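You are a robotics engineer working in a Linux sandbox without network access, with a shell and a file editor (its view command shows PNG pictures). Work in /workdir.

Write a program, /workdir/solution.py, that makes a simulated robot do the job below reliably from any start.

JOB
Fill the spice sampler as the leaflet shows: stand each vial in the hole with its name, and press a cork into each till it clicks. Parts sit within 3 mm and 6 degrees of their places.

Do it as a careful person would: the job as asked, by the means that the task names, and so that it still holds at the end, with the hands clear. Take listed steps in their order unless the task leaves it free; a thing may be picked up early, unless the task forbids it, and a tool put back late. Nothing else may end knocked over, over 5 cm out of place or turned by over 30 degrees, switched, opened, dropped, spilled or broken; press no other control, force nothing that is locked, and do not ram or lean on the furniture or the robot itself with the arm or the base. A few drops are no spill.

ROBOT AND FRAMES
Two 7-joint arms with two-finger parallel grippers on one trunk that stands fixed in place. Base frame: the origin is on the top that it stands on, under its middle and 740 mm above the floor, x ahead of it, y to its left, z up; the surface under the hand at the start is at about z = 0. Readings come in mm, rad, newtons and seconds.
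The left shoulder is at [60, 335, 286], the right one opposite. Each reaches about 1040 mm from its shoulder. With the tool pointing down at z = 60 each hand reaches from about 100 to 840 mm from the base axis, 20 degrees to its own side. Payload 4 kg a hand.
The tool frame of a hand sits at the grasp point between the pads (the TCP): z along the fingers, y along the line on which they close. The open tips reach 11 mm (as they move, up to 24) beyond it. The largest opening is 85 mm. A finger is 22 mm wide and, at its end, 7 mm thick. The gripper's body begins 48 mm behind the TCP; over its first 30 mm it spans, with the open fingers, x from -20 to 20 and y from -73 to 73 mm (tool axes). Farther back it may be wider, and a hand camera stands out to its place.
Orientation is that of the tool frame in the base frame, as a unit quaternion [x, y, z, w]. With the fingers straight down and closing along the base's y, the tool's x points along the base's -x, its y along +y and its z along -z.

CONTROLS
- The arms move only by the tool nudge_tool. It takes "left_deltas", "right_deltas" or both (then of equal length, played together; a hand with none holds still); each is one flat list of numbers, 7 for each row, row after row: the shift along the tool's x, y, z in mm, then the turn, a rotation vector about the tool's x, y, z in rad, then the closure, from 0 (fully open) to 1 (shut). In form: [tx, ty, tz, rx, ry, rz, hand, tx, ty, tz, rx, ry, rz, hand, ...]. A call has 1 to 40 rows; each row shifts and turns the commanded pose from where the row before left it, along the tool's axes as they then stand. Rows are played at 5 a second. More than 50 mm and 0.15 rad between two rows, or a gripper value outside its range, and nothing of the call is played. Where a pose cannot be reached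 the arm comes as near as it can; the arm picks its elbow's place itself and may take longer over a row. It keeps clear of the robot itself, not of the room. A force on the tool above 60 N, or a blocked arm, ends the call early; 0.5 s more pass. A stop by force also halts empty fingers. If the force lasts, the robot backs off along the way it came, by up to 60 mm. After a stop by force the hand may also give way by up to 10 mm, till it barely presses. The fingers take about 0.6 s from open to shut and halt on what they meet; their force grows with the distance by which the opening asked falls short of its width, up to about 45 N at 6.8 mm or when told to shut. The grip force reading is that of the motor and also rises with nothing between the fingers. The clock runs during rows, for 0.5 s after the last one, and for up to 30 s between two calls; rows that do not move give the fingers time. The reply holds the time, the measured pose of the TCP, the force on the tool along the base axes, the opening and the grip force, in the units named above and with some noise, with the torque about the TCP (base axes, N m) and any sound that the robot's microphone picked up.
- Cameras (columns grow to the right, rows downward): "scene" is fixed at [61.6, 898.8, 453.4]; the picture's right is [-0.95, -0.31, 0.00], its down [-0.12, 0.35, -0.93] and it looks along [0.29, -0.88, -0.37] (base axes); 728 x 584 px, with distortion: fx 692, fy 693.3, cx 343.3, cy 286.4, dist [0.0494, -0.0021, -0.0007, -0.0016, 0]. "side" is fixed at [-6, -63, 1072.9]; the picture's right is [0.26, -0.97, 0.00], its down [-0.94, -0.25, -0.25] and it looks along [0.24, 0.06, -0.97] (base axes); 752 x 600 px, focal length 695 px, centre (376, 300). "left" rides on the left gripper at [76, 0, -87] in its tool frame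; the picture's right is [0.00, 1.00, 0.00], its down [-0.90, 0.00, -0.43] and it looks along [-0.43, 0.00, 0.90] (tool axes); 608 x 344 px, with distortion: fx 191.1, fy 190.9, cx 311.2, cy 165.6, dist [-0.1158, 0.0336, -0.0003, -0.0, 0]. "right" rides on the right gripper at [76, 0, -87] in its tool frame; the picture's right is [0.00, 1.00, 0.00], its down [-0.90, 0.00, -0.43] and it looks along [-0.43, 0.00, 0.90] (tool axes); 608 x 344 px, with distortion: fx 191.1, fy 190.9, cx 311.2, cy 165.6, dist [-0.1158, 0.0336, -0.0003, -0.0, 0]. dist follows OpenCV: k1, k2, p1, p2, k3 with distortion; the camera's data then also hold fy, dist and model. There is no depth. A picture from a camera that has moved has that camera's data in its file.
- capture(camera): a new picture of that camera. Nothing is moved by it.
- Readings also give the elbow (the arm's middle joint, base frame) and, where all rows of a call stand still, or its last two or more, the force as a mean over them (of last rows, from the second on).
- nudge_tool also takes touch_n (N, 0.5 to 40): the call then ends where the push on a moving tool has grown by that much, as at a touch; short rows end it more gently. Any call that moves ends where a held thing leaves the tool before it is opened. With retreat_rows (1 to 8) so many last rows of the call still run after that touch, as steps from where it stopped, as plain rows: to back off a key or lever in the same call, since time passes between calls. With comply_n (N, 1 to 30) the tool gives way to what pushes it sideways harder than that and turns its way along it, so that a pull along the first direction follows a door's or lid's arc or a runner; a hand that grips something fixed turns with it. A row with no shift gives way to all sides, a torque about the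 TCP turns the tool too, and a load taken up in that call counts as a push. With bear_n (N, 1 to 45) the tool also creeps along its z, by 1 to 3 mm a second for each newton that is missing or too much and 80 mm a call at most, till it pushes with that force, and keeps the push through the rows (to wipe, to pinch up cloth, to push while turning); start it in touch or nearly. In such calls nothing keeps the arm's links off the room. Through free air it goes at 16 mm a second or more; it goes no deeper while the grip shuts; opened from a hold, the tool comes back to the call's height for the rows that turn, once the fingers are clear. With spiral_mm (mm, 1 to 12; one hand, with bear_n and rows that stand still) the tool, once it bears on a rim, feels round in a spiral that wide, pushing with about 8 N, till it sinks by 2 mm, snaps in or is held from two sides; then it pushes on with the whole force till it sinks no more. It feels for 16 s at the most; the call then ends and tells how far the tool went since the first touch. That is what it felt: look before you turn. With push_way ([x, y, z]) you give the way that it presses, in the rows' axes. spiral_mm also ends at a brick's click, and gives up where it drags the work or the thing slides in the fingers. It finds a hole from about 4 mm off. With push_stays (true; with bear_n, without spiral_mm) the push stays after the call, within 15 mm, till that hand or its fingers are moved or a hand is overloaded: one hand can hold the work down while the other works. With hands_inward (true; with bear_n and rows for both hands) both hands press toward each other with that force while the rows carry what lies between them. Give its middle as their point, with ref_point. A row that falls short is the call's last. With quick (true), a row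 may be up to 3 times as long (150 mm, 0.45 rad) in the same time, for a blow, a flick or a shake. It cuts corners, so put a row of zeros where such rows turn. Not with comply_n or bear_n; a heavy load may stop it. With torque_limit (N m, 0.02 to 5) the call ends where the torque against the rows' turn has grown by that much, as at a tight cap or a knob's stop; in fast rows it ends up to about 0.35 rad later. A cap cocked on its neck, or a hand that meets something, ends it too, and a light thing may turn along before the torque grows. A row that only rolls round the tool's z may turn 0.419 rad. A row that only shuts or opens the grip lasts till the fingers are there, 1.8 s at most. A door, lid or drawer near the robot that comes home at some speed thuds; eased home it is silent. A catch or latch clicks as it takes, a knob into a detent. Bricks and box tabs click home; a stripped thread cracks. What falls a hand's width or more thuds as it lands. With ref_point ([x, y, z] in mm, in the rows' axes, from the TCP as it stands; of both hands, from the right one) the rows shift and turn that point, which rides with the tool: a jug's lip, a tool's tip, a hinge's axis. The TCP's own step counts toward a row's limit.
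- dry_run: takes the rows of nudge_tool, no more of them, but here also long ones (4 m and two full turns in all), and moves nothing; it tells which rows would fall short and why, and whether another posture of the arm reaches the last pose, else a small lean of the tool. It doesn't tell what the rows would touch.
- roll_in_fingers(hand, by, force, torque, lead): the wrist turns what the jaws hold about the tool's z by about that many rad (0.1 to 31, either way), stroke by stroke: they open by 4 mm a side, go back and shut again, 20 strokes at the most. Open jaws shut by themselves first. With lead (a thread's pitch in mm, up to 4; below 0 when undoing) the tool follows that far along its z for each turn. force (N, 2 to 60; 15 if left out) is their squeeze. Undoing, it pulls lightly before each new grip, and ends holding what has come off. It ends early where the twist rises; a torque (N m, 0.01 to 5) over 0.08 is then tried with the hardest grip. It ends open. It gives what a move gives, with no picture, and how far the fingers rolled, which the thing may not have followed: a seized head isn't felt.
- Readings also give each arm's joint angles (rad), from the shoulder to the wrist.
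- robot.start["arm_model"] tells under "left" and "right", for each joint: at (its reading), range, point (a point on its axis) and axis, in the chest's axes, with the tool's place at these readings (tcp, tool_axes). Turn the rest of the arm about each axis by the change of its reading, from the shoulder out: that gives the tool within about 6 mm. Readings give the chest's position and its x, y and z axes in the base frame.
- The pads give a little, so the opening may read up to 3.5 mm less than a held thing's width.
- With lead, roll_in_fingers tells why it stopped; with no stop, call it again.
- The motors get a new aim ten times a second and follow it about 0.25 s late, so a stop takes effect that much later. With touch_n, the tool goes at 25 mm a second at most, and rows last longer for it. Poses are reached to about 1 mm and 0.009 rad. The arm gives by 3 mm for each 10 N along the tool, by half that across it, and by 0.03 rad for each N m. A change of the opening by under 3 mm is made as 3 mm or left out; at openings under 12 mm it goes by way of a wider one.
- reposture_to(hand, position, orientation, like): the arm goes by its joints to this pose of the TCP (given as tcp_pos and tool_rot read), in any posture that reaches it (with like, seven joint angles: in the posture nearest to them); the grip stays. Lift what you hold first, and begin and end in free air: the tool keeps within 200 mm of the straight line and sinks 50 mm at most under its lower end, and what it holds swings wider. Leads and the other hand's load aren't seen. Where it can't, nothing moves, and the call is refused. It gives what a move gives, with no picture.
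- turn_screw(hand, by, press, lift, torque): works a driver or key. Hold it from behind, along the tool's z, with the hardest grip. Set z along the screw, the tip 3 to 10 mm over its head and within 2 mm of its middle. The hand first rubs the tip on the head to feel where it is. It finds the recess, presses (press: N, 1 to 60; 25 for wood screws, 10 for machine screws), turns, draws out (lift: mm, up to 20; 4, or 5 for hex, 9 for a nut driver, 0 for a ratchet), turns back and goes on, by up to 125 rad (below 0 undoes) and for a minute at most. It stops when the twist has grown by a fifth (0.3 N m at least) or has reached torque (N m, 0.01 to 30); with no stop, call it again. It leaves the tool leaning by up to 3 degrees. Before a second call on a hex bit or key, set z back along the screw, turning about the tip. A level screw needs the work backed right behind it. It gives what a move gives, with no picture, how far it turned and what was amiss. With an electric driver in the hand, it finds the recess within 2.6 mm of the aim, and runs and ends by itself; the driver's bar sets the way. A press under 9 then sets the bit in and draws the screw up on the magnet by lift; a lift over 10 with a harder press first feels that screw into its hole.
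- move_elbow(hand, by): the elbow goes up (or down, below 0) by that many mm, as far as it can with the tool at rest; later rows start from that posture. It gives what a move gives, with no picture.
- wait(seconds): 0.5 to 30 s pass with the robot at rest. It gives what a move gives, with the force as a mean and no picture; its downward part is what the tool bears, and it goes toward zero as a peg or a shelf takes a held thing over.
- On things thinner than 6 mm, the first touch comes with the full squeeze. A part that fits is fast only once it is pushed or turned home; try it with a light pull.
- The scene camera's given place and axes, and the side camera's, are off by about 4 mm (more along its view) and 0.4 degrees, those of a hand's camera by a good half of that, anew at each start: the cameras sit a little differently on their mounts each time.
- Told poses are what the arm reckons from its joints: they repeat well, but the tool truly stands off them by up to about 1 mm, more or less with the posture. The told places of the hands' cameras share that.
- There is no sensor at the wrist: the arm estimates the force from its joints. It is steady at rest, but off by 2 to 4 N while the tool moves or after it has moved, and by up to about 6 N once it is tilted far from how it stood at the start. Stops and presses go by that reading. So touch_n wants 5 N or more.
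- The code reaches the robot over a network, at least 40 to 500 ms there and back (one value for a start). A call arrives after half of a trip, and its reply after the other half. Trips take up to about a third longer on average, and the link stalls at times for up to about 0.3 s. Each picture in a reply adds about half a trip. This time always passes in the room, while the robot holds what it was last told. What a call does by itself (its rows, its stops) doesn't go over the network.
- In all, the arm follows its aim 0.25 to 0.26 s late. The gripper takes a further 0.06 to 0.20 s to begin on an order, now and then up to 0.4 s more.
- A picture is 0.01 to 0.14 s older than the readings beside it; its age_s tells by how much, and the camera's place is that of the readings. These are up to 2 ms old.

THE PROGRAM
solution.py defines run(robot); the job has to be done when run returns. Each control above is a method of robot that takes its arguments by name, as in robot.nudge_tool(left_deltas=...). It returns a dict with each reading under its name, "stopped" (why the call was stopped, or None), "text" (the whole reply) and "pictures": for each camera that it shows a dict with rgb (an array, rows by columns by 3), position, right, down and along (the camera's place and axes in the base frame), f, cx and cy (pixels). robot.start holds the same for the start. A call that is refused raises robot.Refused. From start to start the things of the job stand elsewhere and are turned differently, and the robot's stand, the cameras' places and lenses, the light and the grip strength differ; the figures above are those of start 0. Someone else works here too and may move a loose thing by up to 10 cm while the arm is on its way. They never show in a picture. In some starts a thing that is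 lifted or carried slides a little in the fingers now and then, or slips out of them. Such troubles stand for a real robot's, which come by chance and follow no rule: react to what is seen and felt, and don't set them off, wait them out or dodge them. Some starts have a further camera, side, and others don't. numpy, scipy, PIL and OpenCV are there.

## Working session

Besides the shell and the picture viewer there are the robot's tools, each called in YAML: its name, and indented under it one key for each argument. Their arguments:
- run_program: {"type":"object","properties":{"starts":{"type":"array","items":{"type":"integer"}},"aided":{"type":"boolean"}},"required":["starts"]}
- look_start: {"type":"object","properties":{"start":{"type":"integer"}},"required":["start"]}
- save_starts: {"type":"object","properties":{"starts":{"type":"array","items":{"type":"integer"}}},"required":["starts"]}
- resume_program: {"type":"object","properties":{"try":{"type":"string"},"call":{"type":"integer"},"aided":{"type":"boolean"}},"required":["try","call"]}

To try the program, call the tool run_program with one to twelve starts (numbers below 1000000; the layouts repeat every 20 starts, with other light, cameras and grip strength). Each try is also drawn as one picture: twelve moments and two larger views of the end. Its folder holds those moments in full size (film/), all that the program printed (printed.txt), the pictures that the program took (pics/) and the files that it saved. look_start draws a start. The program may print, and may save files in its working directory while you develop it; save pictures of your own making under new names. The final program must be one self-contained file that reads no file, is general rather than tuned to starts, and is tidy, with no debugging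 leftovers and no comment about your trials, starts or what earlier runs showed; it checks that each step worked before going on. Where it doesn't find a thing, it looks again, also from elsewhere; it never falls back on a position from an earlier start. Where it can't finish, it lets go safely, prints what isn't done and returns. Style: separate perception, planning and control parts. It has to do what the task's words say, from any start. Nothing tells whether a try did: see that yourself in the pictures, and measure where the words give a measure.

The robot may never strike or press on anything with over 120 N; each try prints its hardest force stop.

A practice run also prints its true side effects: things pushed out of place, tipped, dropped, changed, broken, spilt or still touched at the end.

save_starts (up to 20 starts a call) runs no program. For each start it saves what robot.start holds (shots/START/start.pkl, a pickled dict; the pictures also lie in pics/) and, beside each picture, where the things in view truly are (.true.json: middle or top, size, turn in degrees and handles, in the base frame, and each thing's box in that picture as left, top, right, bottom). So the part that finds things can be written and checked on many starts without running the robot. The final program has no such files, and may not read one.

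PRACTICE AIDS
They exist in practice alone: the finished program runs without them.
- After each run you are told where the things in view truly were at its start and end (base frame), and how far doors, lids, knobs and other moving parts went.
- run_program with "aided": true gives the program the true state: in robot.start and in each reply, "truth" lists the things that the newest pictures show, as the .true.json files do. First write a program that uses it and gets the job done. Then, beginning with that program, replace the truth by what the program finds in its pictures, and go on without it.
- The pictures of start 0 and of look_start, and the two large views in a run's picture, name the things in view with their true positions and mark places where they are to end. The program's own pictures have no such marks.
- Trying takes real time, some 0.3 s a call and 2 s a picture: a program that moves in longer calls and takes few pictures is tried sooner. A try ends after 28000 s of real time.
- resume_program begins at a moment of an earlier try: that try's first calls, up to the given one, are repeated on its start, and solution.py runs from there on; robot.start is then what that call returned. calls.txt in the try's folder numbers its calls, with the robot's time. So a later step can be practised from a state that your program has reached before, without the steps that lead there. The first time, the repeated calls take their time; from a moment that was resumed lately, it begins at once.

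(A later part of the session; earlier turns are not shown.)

View /workdir/v/nogo.png

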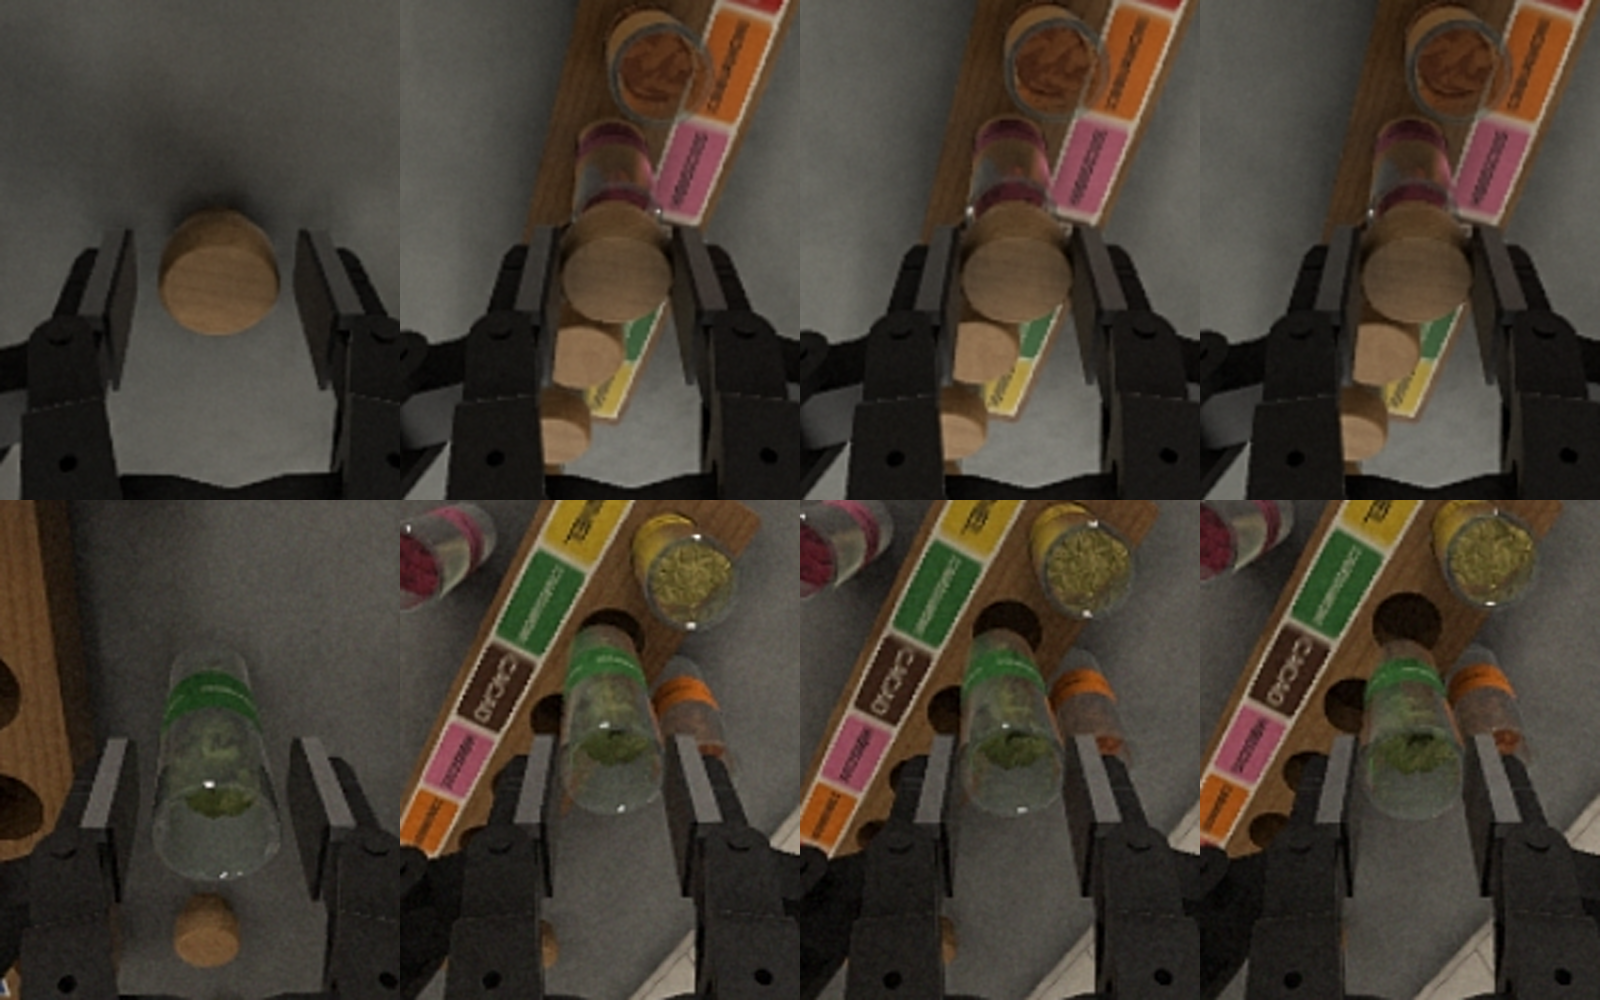

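run_program:
  starts: [56,57,58,59,60,61,62,63]

```text
start 56: the program ran to its end; ended at 636 s after 408 calls; force stops 0; side effects: none; picture: runs/021_start56/film.png
truly, at the start (base frame, mm): fennel vial middle [351.0, 328.0, 44.0], turned -25.0 degrees; cardamom vial middle [234.0, 381.0, 44.0], turned 19.0 degrees; cacao vial middle [118.0, 251.0, 44.0], turned 114.0 degrees; hibiscus vial middle [205.0, 322.0, 44.0], turned -154.0 degrees; cinnamon vial middle [374.0, 394.0, 44.0], turned 84.0 degrees; chilli vial middle [213.0, 221.0, 44.0], turned -116.0 degrees; pea flower vial middle [191.0, 159.0, 44.0], turned 101.0 degrees; vial cork middle [345.0, -382.0, 13.0], turned 161.0 degrees; vial cork middle [216.0, -376.0, 13.0], turned -93.0 degrees; vial cork middle [217.0, -497.0, 13.0], turned -9.0 degrees; vial cork middle [397.0, -140.0, 13.0], turned 55.0 degrees; vial cork middle [357.0, -69.0, 13.0], turned -170.0 degrees; vial cork middle [306.0, -201.0, 13.0], turned 162.0 degrees; vial cork middle [134.0, -240.0, 13.0], turned 13.0 degrees; leaflet middle [542.0, -1.0, 133.0], turned -90.0 degrees; lemongrass canister middle [582.0, -460.0, 72.0], turned -95.0 degrees
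truly, at the end (base frame, mm): fennel vial middle [236.0, 104.0, 52.0], turned -25.0 degrees; cardamom vial middle [235.0, 56.0, 52.0], turned -41.0 degrees; cacao vial middle [235.0, 8.0, 52.0], turned 84.0 degrees; hibiscus vial middle [235.0, -40.0, 52.0], turned -154.0 degrees; cinnamon vial middle [236.0, -88.0, 52.0], turned 69.0 degrees; chilli vial middle [236.0, -136.0, 52.0], turned -115.0 degrees; pea flower vial middle [235.0, -184.0, 52.0], turned 26.0 degrees; vial cork middle [236.0, -136.0, 97.0], turned 162.0 degrees; vial cork middle [236.0, -88.0, 97.0], turned -92.0 degrees; vial cork middle [235.0, -184.0, 97.0], turned 51.0 degrees; vial cork middle [235.0, 8.0, 97.0], turned 55.0 degrees; vial cork middle [236.0, 104.0, 97.0], turned -169.0 degrees; vial cork middle [235.0, 56.0, 97.0], turned -168.0 degrees; vial cork middle [235.0, -40.0, 97.0], turned -2.0 degrees; lemongrass canister middle [582.0, -460.0, 72.0], turned -95.0 degrees; chamomile canister middle [577.0, -570.0, 72.0], turned -78.0 degrees
The sampler is filled and corked.

start 57: the program ran to its end; ended at 769 s after 508 calls; force stops 0; side effects: none; picture: runs/021_start57/film.png
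truly, at the start (base frame, mm): fennel vial middle [445.0, -95.0, 44.0], turned -1.0 degrees; cardamom vial middle [415.0, -169.0, 44.0], turned 124.0 degrees; cacao vial middle [112.0, -2.0, 44.0], turned 110.0 degrees; hibiscus vial middle [552.0, 255.0, 44.0], turned 62.0 degrees; cinnamon vial middle [342.0, 265.0, 44.0], turned 18.0 degrees; chilli vial middle [128.0, 103.0, 44.0], turned -37.0 degrees; pea flower vial middle [443.0, 171.0, 44.0], turned -51.0 degrees; vial cork middle [331.0, -352.0, 13.0], turned 152.0 degrees; vial cork middle [493.0, -273.0, 13.0], turned -113.0 degrees; vial cork middle [213.0, -179.0, 13.0], turned -76.0 degrees; vial cork middle [536.0, -442.0, 13.0], turned 19.0 degrees; vial cork middle [389.0, 4.0, 13.0], turned -162.0 degrees; vial cork middle [429.0, -334.0, 13.0], turned -13.0 degrees; vial cork middle [418.0, -235.0, 13.0], turned -34.0 degrees; leaflet middle [642.0, -20.0, 133.0], turned -90.0 degrees
truly, at the end (base frame, mm): fennel vial middle [335.0, 104.0, 52.0], turned 0.0 degrees; cardamom vial middle [335.0, 56.0, 52.0], turned 123.0 degrees; cacao vial middle [335.0, 8.0, 52.0], turned 52.0 degrees; hibiscus vial middle [335.0, -40.0, 52.0], turned 62.0 degrees; cinnamon vial middle [335.0, -88.0, 52.0], turned 18.0 degrees; chilli vial middle [335.0, -136.0, 52.0], turned -37.0 degrees; pea flower vial middle [335.0, -184.0, 52.0], turned -50.0 degrees; vial cork middle [335.0, -88.0, 97.0], turned 153.0 degrees; vial cork middle [335.0, -40.0, 97.0], turned -114.0 degrees; vial cork middle [335.0, 56.0, 97.0], turned -75.0 degrees; vial cork middle [335.0, -184.0, 97.0], turned 19.0 degrees; vial cork middle [335.0, 104.0, 97.0], turned 149.0 degrees; vial cork middle [335.0, -136.0, 97.0],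 turned -14.0 degrees; vial cork middle [335.0, 8.0, 97.0], turned -21.0 degrees; lemongrass canister middle [682.0, -460.0, 72.0], turned -95.0 degrees; chamomile canister middle [677.0, -570.0, 72.0], turned -78.0 degrees
Looking again: the left elbow is in the way.
Looking again: the right elbow is in the way.
The sampler is filled and corked.

start 58: the program ran to its end; ended at 656 s after 464 calls; force stops 0; side effects: none; picture: runs/021_start58/film.png
truly, at the start (base frame, mm): fennel vial middle [315.0, 367.0, 44.0], turned 0.0 degrees; cardamom vial middle [98.0, 68.0, 44.0], turned 0.0 degrees; cacao vial middle [146.0, 226.0, 44.0], turned -176.0 degrees; hibiscus vial middle [54.0, 157.0, 44.0], turned -83.0 degrees; cinnamon vial middle [340.0, 16.0, 44.0], turned -45.0 degrees; chilli vial middle [172.0, 282.0, 44.0], turned -130.0 degrees; pea flower vial middle [208.0, 443.0, 44.0], turned 39.0 degrees; vial cork middle [236.0, -401.0, 13.0], turned 148.0 degrees; vial cork middle [405.0, -334.0, 13.0], turned -150.0 degrees; vial cork middle [607.0, -270.0, 13.0], turned -2.0 degrees; vial cork middle [388.0, -57.0, 13.0], turned -165.0 degrees; vial cork middle [378.0, -189.0, 13.0], turned -148.0 degrees; vial cork middle [408.0, 63.0, 13.0], turned 22.0 degrees; vial cork middle [486.0, -245.0, 13.0], turned 46.0 degrees; leaflet middle [597.0, 28.0, 133.0], turned -89.0 degrees
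truly, at the end (base frame, mm): fennel vial middle [285.0, 154.0, 52.0], turned 0.0 degrees; cardamom vial middle [286.0, 106.0, 52.0], turned 0.0 degrees; cacao vial middle [285.0, 58.0, 52.0], turned -175.0 degrees; hibiscus vial middle [284.0, 10.0, 52.0], turned -83.0 degrees; cinnamon vial middle [285.0, -38.0, 52.0], turned -90.0 degrees; chilli vial middle [285.0, -86.0, 52.0], turned -130.0 degrees; pea flower vial middle [285.0, -134.0, 52.0], turned 69.0 degrees; vial cork middle [285.0, -38.0, 97.0], turned -136.0 degrees; vial cork middle [285.0, -86.0, 97.0], turned -152.0 degrees; vial cork middle [285.0, -134.0, 97.0], turned -32.0 degrees; vial cork middle [285.0, 154.0, 97.0], turned -166.0 degrees; vial cork middle [285.0, 58.0, 97.0], turned -148.0 degrees; vial cork middle [286.0, 106.0, 97.0], turned 22.0 degrees; vial cork middle [284.0, 10.0, 97.0], turned 45.0 degrees; chamomile canister middle [627.0, -520.0, 72.0], turned -78.0 degrees; lemongrass canister middle [632.0, -410.0, 72.0], turned -95.0 degrees
Looking again: the cork is not where it was.
The sampler is filled and corked.

start 59: the program ran to its end; ended at 592 s after 438 calls; force stops 0; side effects: none; picture: runs/021_start59/film.png
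truly, at the start (base frame, mm): fennel vial middle [135.0, 210.0, 44.0], turned 24.0 degrees; cardamom vial middle [433.0, 77.0, 44.0], turned -154.0 degrees; cacao vial middle [341.0, 321.0, 44.0], turned -14.0 degrees; hibiscus vial middle [342.0, 256.0, 44.0], turned -57.0 degrees; cinnamon vial middle [297.0, 411.0, 44.0], turned 13.0 degrees; chilli vial middle [488.0, 452.0, 44.0], turned -179.0 degrees; pea flower vial middle [219.0, 467.0, 44.0], turned 63.0 degrees; vial cork middle [135.0, -218.0, 13.0], turned 57.0 degrees; vial cork middle [98.0, -133.0, 13.0], turned -106.0 degrees; vial cork middle [267.0, -241.0, 13.0], turned -23.0 degrees; vial cork middle [344.0, 49.0, 13.0], turned 54.0 degrees; vial cork middle [202.0, -30.0, 13.0], turned -7.0 degrees; vial cork middle [382.0, -165.0, 13.0], turned 133.0 degrees; vial cork middle [426.0, -263.0, 13.0], turned -54.0 degrees; leaflet middle [589.0, 46.0, 133.0], turned -92.0 degrees
truly, at the end (base frame, mm): fennel vial middle [285.0, 203.0, 52.0], turned 24.0 degrees; cardamom vial middle [285.0, 156.0, 52.0], turned -154.0 degrees; cacao vial middle [285.0, 108.0, 52.0], turned -13.0 degrees; hibiscus vial middle [286.0, 60.0, 52.0], turned -56.0 degrees; cinnamon vial middle [285.0, 12.0, 52.0], turned -17.0 degrees; chilli vial middle [286.0, -36.0, 52.0], turned 149.0 degrees; pea flower vial middle [285.0, -84.0, 52.0], turned 63.0 degrees; vial cork middle [286.0, -36.0, 97.0], turned 12.0 degrees; vial cork middle [286.0, 60.0, 97.0], turned -107.0 degrees; vial cork middle [285.0, 12.0, 97.0], turned -25.0 degrees; vial cork middle [285.0, 203.0, 97.0], turned 9.0 degrees; vial cork middle [285.0, 156.0, 97.0], turned -71.0 degrees; vial cork middle [285.0, 108.0, 97.0], turned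 130.0 degrees; vial cork middle [285.0, -84.0, 97.0], turned -54.0 degrees; chamomile canister middle [627.0, -470.0, 72.0], turned -78.0 degrees; lemongrass canister middle [632.0, -360.0, 72.0], turned -95.0 degrees
Looking again: the pea flower is not where it was.
The sampler is filled and corked.

start 60: the program ran to its end; ended at 887 s after 587 calls; force stops 0; side effects: none; picture: runs/021_start60/film.png
truly, at the start (base frame, mm): fennel vial middle [419.0, 153.0, 44.0], turned -19.0 degrees; cardamom vial middle [242.0, 404.0, 44.0], turned 4.0 degrees; cacao vial middle [515.0, 432.0, 44.0], turned -49.0 degrees; hibiscus vial middle [432.0, 74.0, 44.0], turned 126.0 degrees; cinnamon vial middle [265.0, 106.0, 44.0], turned -144.0 degrees; chilli vial middle [471.0, 340.0, 44.0], turned 154.0 degrees; pea flower vial middle [394.0, 221.0, 44.0], turned -98.0 degrees; vial cork middle [432.0, -248.0, 13.0], turned -80.0 degrees; vial cork middle [575.0, -196.0, 13.0], turned -153.0 degrees; vial cork middle [214.0, -205.0, 13.0], turned 141.0 degrees; vial cork middle [465.0, -358.0, 13.0], turned -173.0 degrees; vial cork middle [393.0, -31.0, 13.0], turned 167.0 degrees; vial cork middle [391.0, -348.0, 13.0], turned 58.0 degrees; vial cork middle [212.0, -369.0, 13.0], turned 49.0 degrees; lemongrass canister middle [682.0, -360.0, 72.0], turned -95.0 degrees; leaflet middle [635.0, 75.0, 133.0], turned -86.0 degrees
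truly, at the end (base frame, mm): fennel vial middle [335.0, 204.0, 52.0], turned -20.0 degrees; cardamom vial middle [335.0, 156.0, 52.0], turned -26.0 degrees; cacao vial middle [335.0, 108.0, 52.0], turned -63.0 degrees; hibiscus vial middle [335.0, 60.0, 52.0], turned 126.0 degrees; cinnamon vial middle [335.0, 12.0, 52.0], turned 171.0 degrees; chilli vial middle [335.0, -36.0, 52.0], turned 139.0 degrees; pea flower vial middle [335.0, -84.0, 52.0], turned -157.0 degrees; vial cork middle [335.0, 156.0, 97.0], turned -79.0 degrees; vial cork middle [335.0, -36.0, 97.0], turned -100.0 degrees; vial cork middle [335.0, -84.0, 97.0], turned 146.0 degrees; vial cork middle [335.0, 60.0, 97.0], turned -172.0 degrees; vial cork middle [335.0, 204.0, 97.0], turned 124.0 degrees; vial cork middle [335.0, 108.0, 97.0], turned 57.0 degrees; vial cork middle [335.0, 12.0, 97.0], turned 33.0 degrees; chamomile canister middle [677.0, -470.0, 72.0], turned -78.0 degrees; lemongrass canister middle [682.0, -360.0, 72.0], turned -95.0 degrees
Looking again: the part slipped out of the fingers.
Looking again: the cork is not where it was.
The sampler is filled and corked.

start 61: the program ran to its end; ended at 666 s after 403 calls; force stops 0; side effects: none; picture: runs/021_start61/film.png
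truly, at the start (base frame, mm): fennel vial middle [240.0, 301.0, 44.0], turned -82.0 degrees; cardamom vial middle [350.0, 297.0, 44.0], turned 125.0 degrees; cacao vial middle [407.0, 466.0, 44.0], turned -96.0 degrees; hibiscus vial middle [136.0, 308.0, 44.0], turned 102.0 degrees; cinnamon vial middle [235.0, 634.0, 44.0], turned -7.0 degrees; chilli vial middle [166.0, 585.0, 44.0], turned 18.0 degrees; pea flower vial middle [426.0, 332.0, 44.0], turned 93.0 degrees; vial cork middle [195.0, 176.0, 13.0], turned 28.0 degrees; vial cork middle [134.0, 172.0, 13.0], turned -60.0 degrees; vial cork middle [423.0, -109.0, 13.0], turned -76.0 degrees; vial cork middle [340.0, -12.0, 13.0], turned 77.0 degrees; vial cork middle [337.0, 116.0, 13.0], turned -32.0 degrees; vial cork middle [167.0, -146.0, 13.0], turned 145.0 degrees; vial cork middle [381.0, -257.0, 13.0], turned -179.0 degrees; leaflet middle [588.0, 110.0, 133.0], turned -90.0 degrees
truly, at the end (base frame, mm): fennel vial middle [285.0, 254.0, 52.0], turned -82.0 degrees; cardamom vial middle [285.0, 206.0, 52.0], turned 81.0 degrees; cacao vial middle [285.0, 158.0, 52.0], turned -126.0 degrees; hibiscus vial middle [285.0, 110.0, 52.0], turned 58.0 degrees; cinnamon vial middle [285.0, 62.0, 52.0], turned -7.0 degrees; chilli vial middle [286.0, 14.0, 52.0], turned 18.0 degrees; pea flower vial middle [284.0, -34.0, 52.0], turned 78.0 degrees; vial cork middle [285.0, 158.0, 97.0], turned -31.0 degrees; vial cork middle [286.0, 14.0, 97.0], turned -60.0 degrees; vial cork middle [285.0, 110.0, 97.0], turned -76.0 degrees; vial cork middle [285.0, 206.0, 97.0], turned 34.0 degrees; vial cork middle [285.0, 254.0, 97.0], turned -78.0 degrees; vial cork middle [285.0, 62.0, 97.0], turned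 146.0 degrees; vial cork middle [284.0, -34.0, 97.0], turned -179.0 degrees; chamomile canister middle [627.0, -420.0, 72.0], turned -78.0 degrees; lemongrass canister middle [632.0, -310.0, 72.0], turned -95.0 degrees
The sampler is filled and corked.

start 62: the program ran to its end; ended at 615 s after 393 calls; force stops 0; side effects: none; picture: runs/021_start62/film.png
truly, at the start (base frame, mm): fennel vial middle [381.0, 95.0, 44.0], turned -145.0 degrees; cardamom vial middle [462.0, 286.0, 44.0], turned -100.0 degrees; cacao vial middle [424.0, 24.0, 44.0], turned -81.0 degrees; hibiscus vial middle [267.0, 249.0, 44.0], turned -43.0 degrees; cinnamon vial middle [386.0, 229.0, 44.0], turned 169.0 degrees; chilli vial middle [285.0, 339.0, 44.0], turned -89.0 degrees; pea flower vial middle [478.0, 230.0, 44.0], turned 3.0 degrees; vial cork middle [408.0, -82.0, 13.0], turned -55.0 degrees; vial cork middle [405.0, -149.0, 13.0], turned 30.0 degrees; vial cork middle [255.0, -146.0, 13.0], turned 177.0 degrees; vial cork middle [408.0, -352.0, 13.0], turned -112.0 degrees; vial cork middle [391.0, -283.0, 13.0], turned -10.0 degrees; vial cork middle [444.0, -428.0, 13.0], turned -114.0 degrees; vial cork middle [245.0, -246.0, 13.0], turned -142.0 degrees; leaflet middle [638.0, 10.0, 133.0], turned -90.0 degrees; lemongrass canister middle [682.0, -410.0, 72.0], turned -95.0 degrees
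truly, at the end (base frame, mm): fennel vial middle [335.0, 154.0, 52.0], turned -146.0 degrees; cardamom vial middle [334.0, 106.0, 52.0], turned -99.0 degrees; cacao vial middle [334.0, 58.0, 52.0], turned -81.0 degrees; hibiscus vial middle [336.0, 10.0, 52.0], turned -43.0 degrees; cinnamon vial middle [335.0, -37.0, 52.0], turned 170.0 degrees; chilli vial middle [335.0, -85.0, 52.0], turned -74.0 degrees; pea flower vial middle [335.0, -134.0, 52.0], turned 3.0 degrees; vial cork middle [335.0, 154.0, 97.0], turned -86.0 degrees; vial cork middle [334.0, 106.0, 97.0], turned 59.0 degrees; vial cork middle [334.0, 58.0, 97.0], turned -139.0 degrees; vial cork middle [335.0, -85.0, 97.0], turned -111.0 degrees; vial cork middle [335.0, -37.0, 97.0], turned -11.0 degrees; vial cork middle [335.0, -134.0, 97.0], turned -113.0 degrees; vial cork middle [336.0, 10.0, 97.0], turned -142.0 degrees; chamomile canister middle [677.0, -520.0, 72.0], turned -78.0 degrees; lemongrass canister middle [682.0, -410.0, 72.0], turned -95.0 degrees
The sampler is filled and corked.

start 63: the program ran to its end; ended at 571 s after 385 calls; force stops 0; side effects: none; picture: runs/021_start63/film.png
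truly, at the start (base frame, mm): fennel vial middle [390.0, 23.0, 44.0], turned 26.0 degrees; cardamom vial middle [419.0, -123.0, 44.0], turned -101.0 degrees; cacao vial middle [211.0, 37.0, 44.0], turned 141.0 degrees; hibiscus vial middle [404.0, 97.0, 44.0], turned -11.0 degrees; cinnamon vial middle [422.0, -41.0, 44.0], turned -137.0 degrees; chilli vial middle [472.0, 114.0, 44.0], turned -178.0 degrees; pea flower vial middle [424.0, 218.0, 44.0], turned 143.0 degrees; vial cork middle [265.0, -266.0, 13.0], turned -130.0 degrees; vial cork middle [188.0, -122.0, 13.0], turned 46.0 degrees; vial cork middle [239.0, -30.0, 13.0], turned 58.0 degrees; vial cork middle [282.0, -423.0, 13.0], turned 31.0 degrees; vial cork middle [456.0, -252.0, 13.0], turned -125.0 degrees; vial cork middle [256.0, -518.0, 13.0], turned -153.0 degrees; vial cork middle [344.0, -365.0, 13.0], turned -19.0 degrees; leaflet middle [638.0, -40.0, 133.0], turned -90.0 degrees; lemongrass canister middle [682.0, -460.0, 72.0], turned -95.0 degrees
truly, at the end (base frame, mm): fennel vial middle [335.0, 104.0, 52.0], turned 26.0 degrees; cardamom vial middle [335.0, 55.0, 52.0], turned -102.0 degrees; cacao vial middle [335.0, 7.0, 52.0], turned 141.0 degrees; hibiscus vial middle [335.0, -40.0, 52.0], turned -56.0 degrees; cinnamon vial middle [336.0, -88.0, 52.0], turned -137.0 degrees; chilli vial middle [335.0, -136.0, 52.0], turned -178.0 degrees; pea flower vial middle [335.0, -184.0, 52.0], turned 144.0 degrees; vial cork middle [335.0, 7.0, 97.0], turned -130.0 degrees; vial cork middle [335.0, 55.0, 97.0], turned 45.0 degrees; vial cork middle [335.0, 104.0, 97.0], turned 42.0 degrees; vial cork middle [335.0, -136.0, 97.0], turned 61.0 degrees; vial cork middle [335.0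, -40.0, 97.0], turned -124.0 degrees; vial cork middle [335.0, -184.0, 97.0], turned -152.0 degrees; vial cork middle [336.0, -88.0, 97.0], turned -19.0 degrees; lemongrass canister middle [682.0, -460.0, 72.0], turned -95.0 degrees; chamomile canister middle [677.0, -570.0, 72.0], turned -78.0 degrees
The sampler is filled and corked.
```

run_program:
  starts: [64,65,66,67]

```text
start 64: the program ran to its end; ended at 618 s after 470 calls; force stops 0; side effects: none; picture: runs/022_start64/film.png
truly, at the start (base frame, mm): fennel vial middle [339.0, 247.0, 44.0], turned 133.0 degrees; cardamom vial middle [266.0, 172.0, 44.0], turned 27.0 degrees; cacao vial middle [219.0, 252.0, 44.0], turned 77.0 degrees; hibiscus vial middle [201.0, 320.0, 44.0], turned 180.0 degrees; cinnamon vial middle [385.0, -180.0, 44.0], turned -173.0 degrees; chilli vial middle [99.0, 155.0, 44.0], turned 153.0 degrees; pea flower vial middle [372.0, 155.0, 44.0], turned -54.0 degrees; vial cork middle [466.0, -176.0, 13.0], turned -57.0 degrees; vial cork middle [257.0, -75.0, 13.0], turned -100.0 degrees; vial cork middle [389.0, -550.0, 13.0], turned 160.0 degrees; vial cork middle [219.0, -338.0, 13.0], turned 139.0 degrees; vial cork middle [582.0, -452.0, 13.0], turned -123.0 degrees; vial cork middle [485.0, -8.0, 13.0], turned -88.0 degrees; vial cork middle [477.0, -270.0, 13.0], turned -41.0 degrees; leaflet middle [633.0, -31.0, 133.0], turned -91.0 degrees; lemongrass canister middle [682.0, -510.0, 72.0], turned -95.0 degrees
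truly, at the end (base frame, mm): fennel vial middle [335.0, 54.0, 52.0], turned 133.0 degrees; cardamom vial middle [335.0, 7.0, 52.0], turned 26.0 degrees; cacao vial middle [335.0, -42.0, 52.0], turned 77.0 degrees; hibiscus vial middle [335.0, -90.0, 52.0], turned 179.0 degrees; cinnamon vial middle [335.0, -137.0, 52.0], turned -126.0 degrees; chilli vial middle [335.0, -186.0, 52.0], turned 154.0 degrees; pea flower vial middle [335.0, -234.0, 52.0], turned -54.0 degrees; vial cork middle [335.0, 7.0, 97.0], turned -57.0 degrees; vial cork middle [335.0, 54.0, 97.0], turned -145.0 degrees; vial cork middle [335.0, -186.0, 97.0], turned 160.0 degrees; vial cork middle [335.0, -90.0, 97.0], turned 139.0 degrees; vial cork middle [335.0, -234.0, 97.0], turned -93.0 degrees; vial cork middle [335.0, -137.0, 97.0], turned -87.0 degrees; vial cork middle [335.0, -42.0, 97.0], turned -33.0 degrees; lemongrass canister middle [682.0, -510.0, 72.0], turned -95.0 degrees; chamomile canister middle [677.0, -620.0, 72.0], turned -78.0 degrees
Looking again: the part slipped out of the fingers.
The sampler is filled and corked.

start 65: the program ran to its end; ended at 690 s after 484 calls; force stops 0; side effects: none; picture: runs/022_start65/film.png
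truly, at the start (base frame, mm): fennel vial middle [313.0, 271.0, 44.0], turned -51.0 degrees; cardamom vial middle [313.0, 351.0, 44.0], turned -32.0 degrees; cacao vial middle [274.0, 154.0, 44.0], turned -119.0 degrees; hibiscus vial middle [188.0, 217.0, 44.0], turned 39.0 degrees; cinnamon vial middle [139.0, 119.0, 44.0], turned 38.0 degrees; chilli vial middle [371.0, 44.0, 44.0], turned -117.0 degrees; pea flower vial middle [435.0, 195.0, 44.0], turned 20.0 degrees; vial cork middle [151.0, -326.0, 13.0], turned -88.0 degrees; vial cork middle [207.0, -375.0, 13.0], turned -14.0 degrees; vial cork middle [377.0, -315.0, 13.0], turned -90.0 degrees; vial cork middle [469.0, -386.0, 13.0], turned 105.0 degrees; vial cork middle [402.0, -71.0, 13.0], turned -22.0 degrees; vial cork middle [339.0, -229.0, 13.0], turned 64.0 degrees; vial cork middle [186.0, -197.0, 13.0], turned 60.0 degrees; leaflet middle [566.0, -111.0, 133.0], turned -94.0 degrees; lemongrass canister middle [632.0, -510.0, 72.0], turned -95.0 degrees
truly, at the end (base frame, mm): fennel vial middle [285.0, 55.0, 52.0], turned -51.0 degrees; cardamom vial middle [285.0, 6.0, 52.0], turned -47.0 degrees; cacao vial middle [286.0, -42.0, 52.0], turned -119.0 degrees; hibiscus vial middle [286.0, -90.0, 52.0], turned 39.0 degrees; cinnamon vial middle [285.0, -138.0, 52.0], turned 38.0 degrees; chilli vial middle [285.0, -186.0, 52.0], turned -102.0 degrees; pea flower vial middle [285.0, -234.0, 52.0], turned 20.0 degrees; vial cork middle [285.0, -138.0, 97.0], turned -113.0 degrees; vial cork middle [285.0, -186.0, 97.0], turned 17.0 degrees; vial cork middle [286.0, -90.0, 97.0], turned -90.0 degrees; vial cork middle [285.0, -234.0, 97.0], turned 121.0 degrees; vial cork middle [285.0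, 55.0, 97.0], turned -22.0 degrees; vial cork middle [285.0, 6.0, 97.0], turned 109.0 degrees; vial cork middle [286.0, -42.0, 97.0], turned 59.0 degrees; lemongrass canister middle [632.0, -510.0, 72.0], turned -95.0 degrees; chamomile canister middle [627.0, -620.0, 72.0], turned -78.0 degrees
Looking again: the cork is not where it was.
The sampler is filled and corked.

start 66: the program ran to its end; ended at 716 s after 489 calls; force stops 0; side effects: none; picture: runs/022_start66/film.png
truly, at the start (base frame, mm): fennel vial middle [246.0, 298.0, 44.0], turned 68.0 degrees; cardamom vial middle [333.0, 174.0, 44.0], turned -73.0 degrees; cacao vial middle [403.0, 181.0, 44.0], turned -109.0 degrees; hibiscus vial middle [339.0, 60.0, 44.0], turned 118.0 degrees; cinnamon vial middle [210.0, 207.0, 44.0], turned -124.0 degrees; chilli vial middle [332.0, 265.0, 44.0], turned 23.0 degrees; pea flower vial middle [186.0, 26.0, 44.0], turned -39.0 degrees; vial cork middle [143.0, -169.0, 13.0], turned 161.0 degrees; vial cork middle [335.0, 7.0, 13.0], turned 88.0 degrees; vial cork middle [408.0, 0.0, 13.0], turned -22.0 degrees; vial cork middle [173.0, -287.0, 13.0], turned -91.0 degrees; vial cork middle [379.0, -94.0, 13.0], turned 24.0 degrees; vial cork middle [435.0, -107.0, 13.0], turned 69.0 degrees; vial cork middle [428.0, -165.0, 13.0], turned 85.0 degrees; leaflet middle [595.0, 47.0, 133.0], turned -91.0 degrees; lemongrass canister middle [632.0, -360.0, 72.0], turned -95.0 degrees
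truly, at the end (base frame, mm): fennel vial middle [285.0, 205.0, 52.0], turned 68.0 degrees; cardamom vial middle [285.0, 157.0, 52.0], turned -88.0 degrees; cacao vial middle [285.0, 108.0, 52.0], turned -109.0 degrees; hibiscus vial middle [285.0, 61.0, 52.0], turned 118.0 degrees; cinnamon vial middle [284.0, 12.0, 52.0], turned -169.0 degrees; chilli vial middle [286.0, -36.0, 52.0], turned 23.0 degrees; pea flower vial middle [286.0, -84.0, 52.0], turned -39.0 degrees; vial cork middle [284.0, 12.0, 97.0], turned 161.0 degrees; vial cork middle [286.0, -84.0, 97.0], turned 149.0 degrees; vial cork middle [285.0, 205.0, 97.0], turned -22.0 degrees; vial cork middle [286.0, -36.0, 97.0], turned -90.0 degrees; vial cork middle [285.0, 157.0, 97.0], turned 24.0 degrees; vial cork middle [285.0, 108.0, 97.0], turned 69.0 degrees; vial cork middle [285.0, 61.0, 97.0], turned 86.0 degrees; chamomile canister middle [627.0, -470.0, 72.0], turned -78.0 degrees; lemongrass canister middle [632.0, -360.0, 72.0], turned -95.0 degrees
Looking again: the cork is not where it was.
The sampler is filled and corked.

start 67: the program ran to its end; ended at 677 s after 405 calls; force stops 0; side effects: none; picture: runs/022_start67/film.png
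truly, at the start (base frame, mm): fennel vial middle [281.0, 252.0, 44.0], turned -52.0 degrees; cardamom vial middle [237.0, -54.0, 44.0], turned 24.0 degrees; cacao vial middle [373.0, 234.0, 44.0], turned 129.0 degrees; hibiscus vial middle [169.0, 145.0, 44.0], turned 24.0 degrees; cinnamon vial middle [202.0, 246.0, 44.0], turned 138.0 degrees; chilli vial middle [433.0, 310.0, 44.0], turned 52.0 degrees; pea flower vial middle [418.0, 369.0, 44.0], turned -55.0 degrees; vial cork middle [460.0, -391.0, 13.0], turned -18.0 degrees; vial cork middle [442.0, -127.0, 13.0], turned 84.0 degrees; vial cork middle [130.0, -272.0, 13.0], turned 71.0 degrees; vial cork middle [442.0, -213.0, 13.0], turned -57.0 degrees; vial cork middle [157.0, 29.0, 13.0], turned 86.0 degrees; vial cork middle [297.0, -313.0, 13.0], turned 76.0 degrees; vial cork middle [354.0, -450.0, 13.0], turned -90.0 degrees; leaflet middle [638.0, -40.0, 133.0], turned -90.0 degrees
truly, at the end (base frame, mm): fennel vial middle [335.0, 104.0, 52.0], turned -52.0 degrees; cardamom vial middle [335.0, 56.0, 52.0], turned 23.0 degrees; cacao vial middle [335.0, 8.0, 52.0], turned 129.0 degrees; hibiscus vial middle [336.0, -40.0, 52.0], turned 24.0 degrees; cinnamon vial middle [335.0, -88.0, 52.0], turned 137.0 degrees; chilli vial middle [335.0, -136.0, 52.0], turned 52.0 degrees; pea flower vial middle [335.0, -183.0, 52.0], turned -70.0 degrees; vial cork middle [335.0, -136.0, 97.0], turned -18.0 degrees; vial cork middle [335.0, 104.0, 97.0], turned 84.0 degrees; vial cork middle [335.0, -88.0, 97.0], turned 71.0 degrees; vial cork middle [335.0, 56.0, 97.0], turned -57.0 degrees; vial cork middle [335.0, 8.0, 97.0], turned 86.0 degrees; vial cork middle [336.0, -40.0, 97.0], turned 92.0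 degrees; vial cork middle [335.0, -183.0, 97.0], turned -75.0 degrees; lemongrass canister middle [682.0, -460.0, 72.0], turned -95.0 degrees; chamomile canister middle [677.0, -570.0, 72.0], turned -78.0 degrees
The sampler is filled and corked.
```

```bash
cd /workdir; cmp solution.py final_b.py && cmp solution.py runs/022_start67/solution.py && echo same; grep -nE "open\(|truth|pickle|DROP|HOOK|start [0-9]|trial" solution.py; cat runs/02[012]_*/printed.txt | sort | uniq -c; grep -l slipped runs/02[012]_*/printed.txt | wc -l; grep -l "not where" runs/02[012]_*/printed.txt | wc -l; ls runs/022_start67/pics/*.png | tail -1; python3 - <<'E'
import cv2,glob
f=sorted(glob.glob('/workdir/runs/022_start67/pics/*.png'))[-1]
cv2.imwrite('/workdir/v/last.png',cv2.resize(cv2.imread(f),None,fx=2.2,fy=2.2,interpolation=cv2.INTER_CUBIC))
E
```

```text
same
      1 Looking again: the cardamom does not go in.
      1 Looking again: the cork does not go in.
      5 Looking again: the cork is not where it was.
      1 Looking again: the left elbow is in the way.
      5 Looking again: the part slipped out of the fingers.
      1 Looking again: the pea flower is not where it was.
      1 Looking again: the right elbow is in the way.
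     20 The sampler is filled and corked.
4
6
runs/022_start67/pics/439_right.png
```

View /workdir/v/last.png

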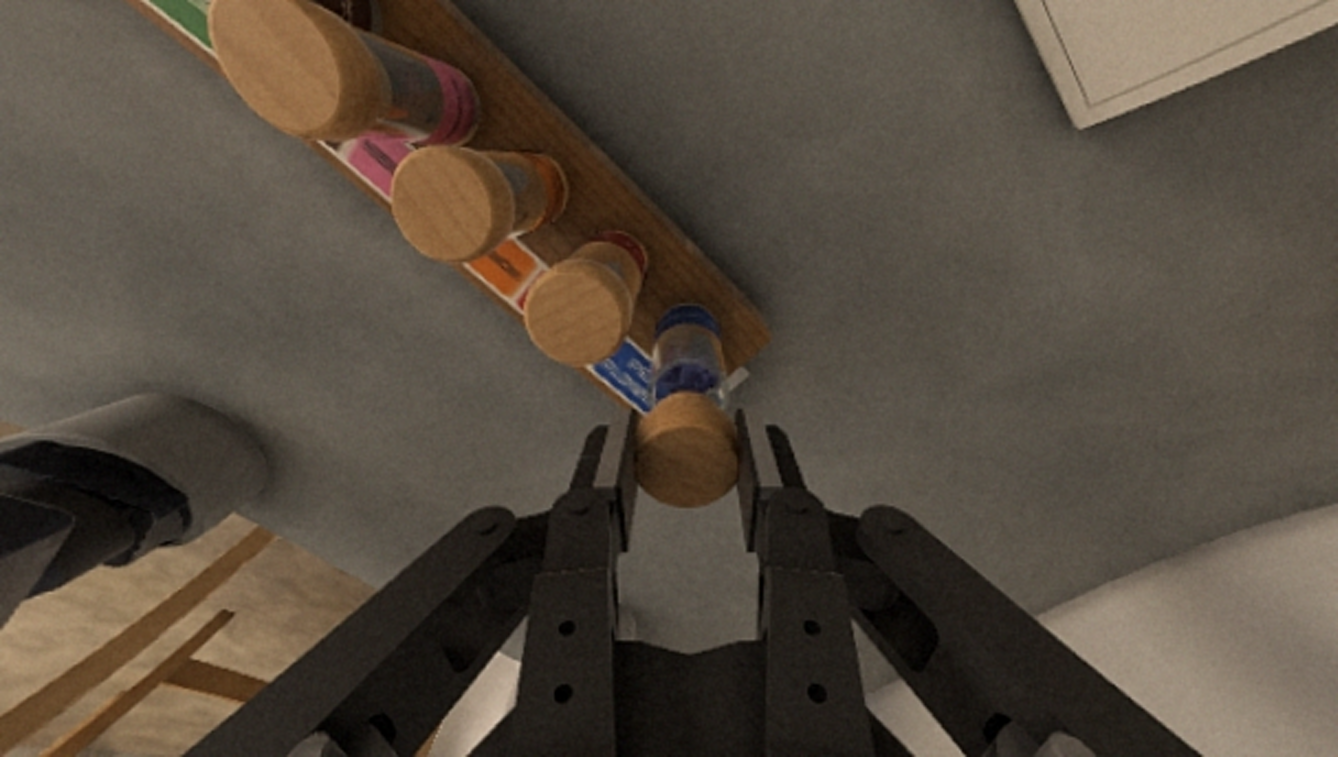

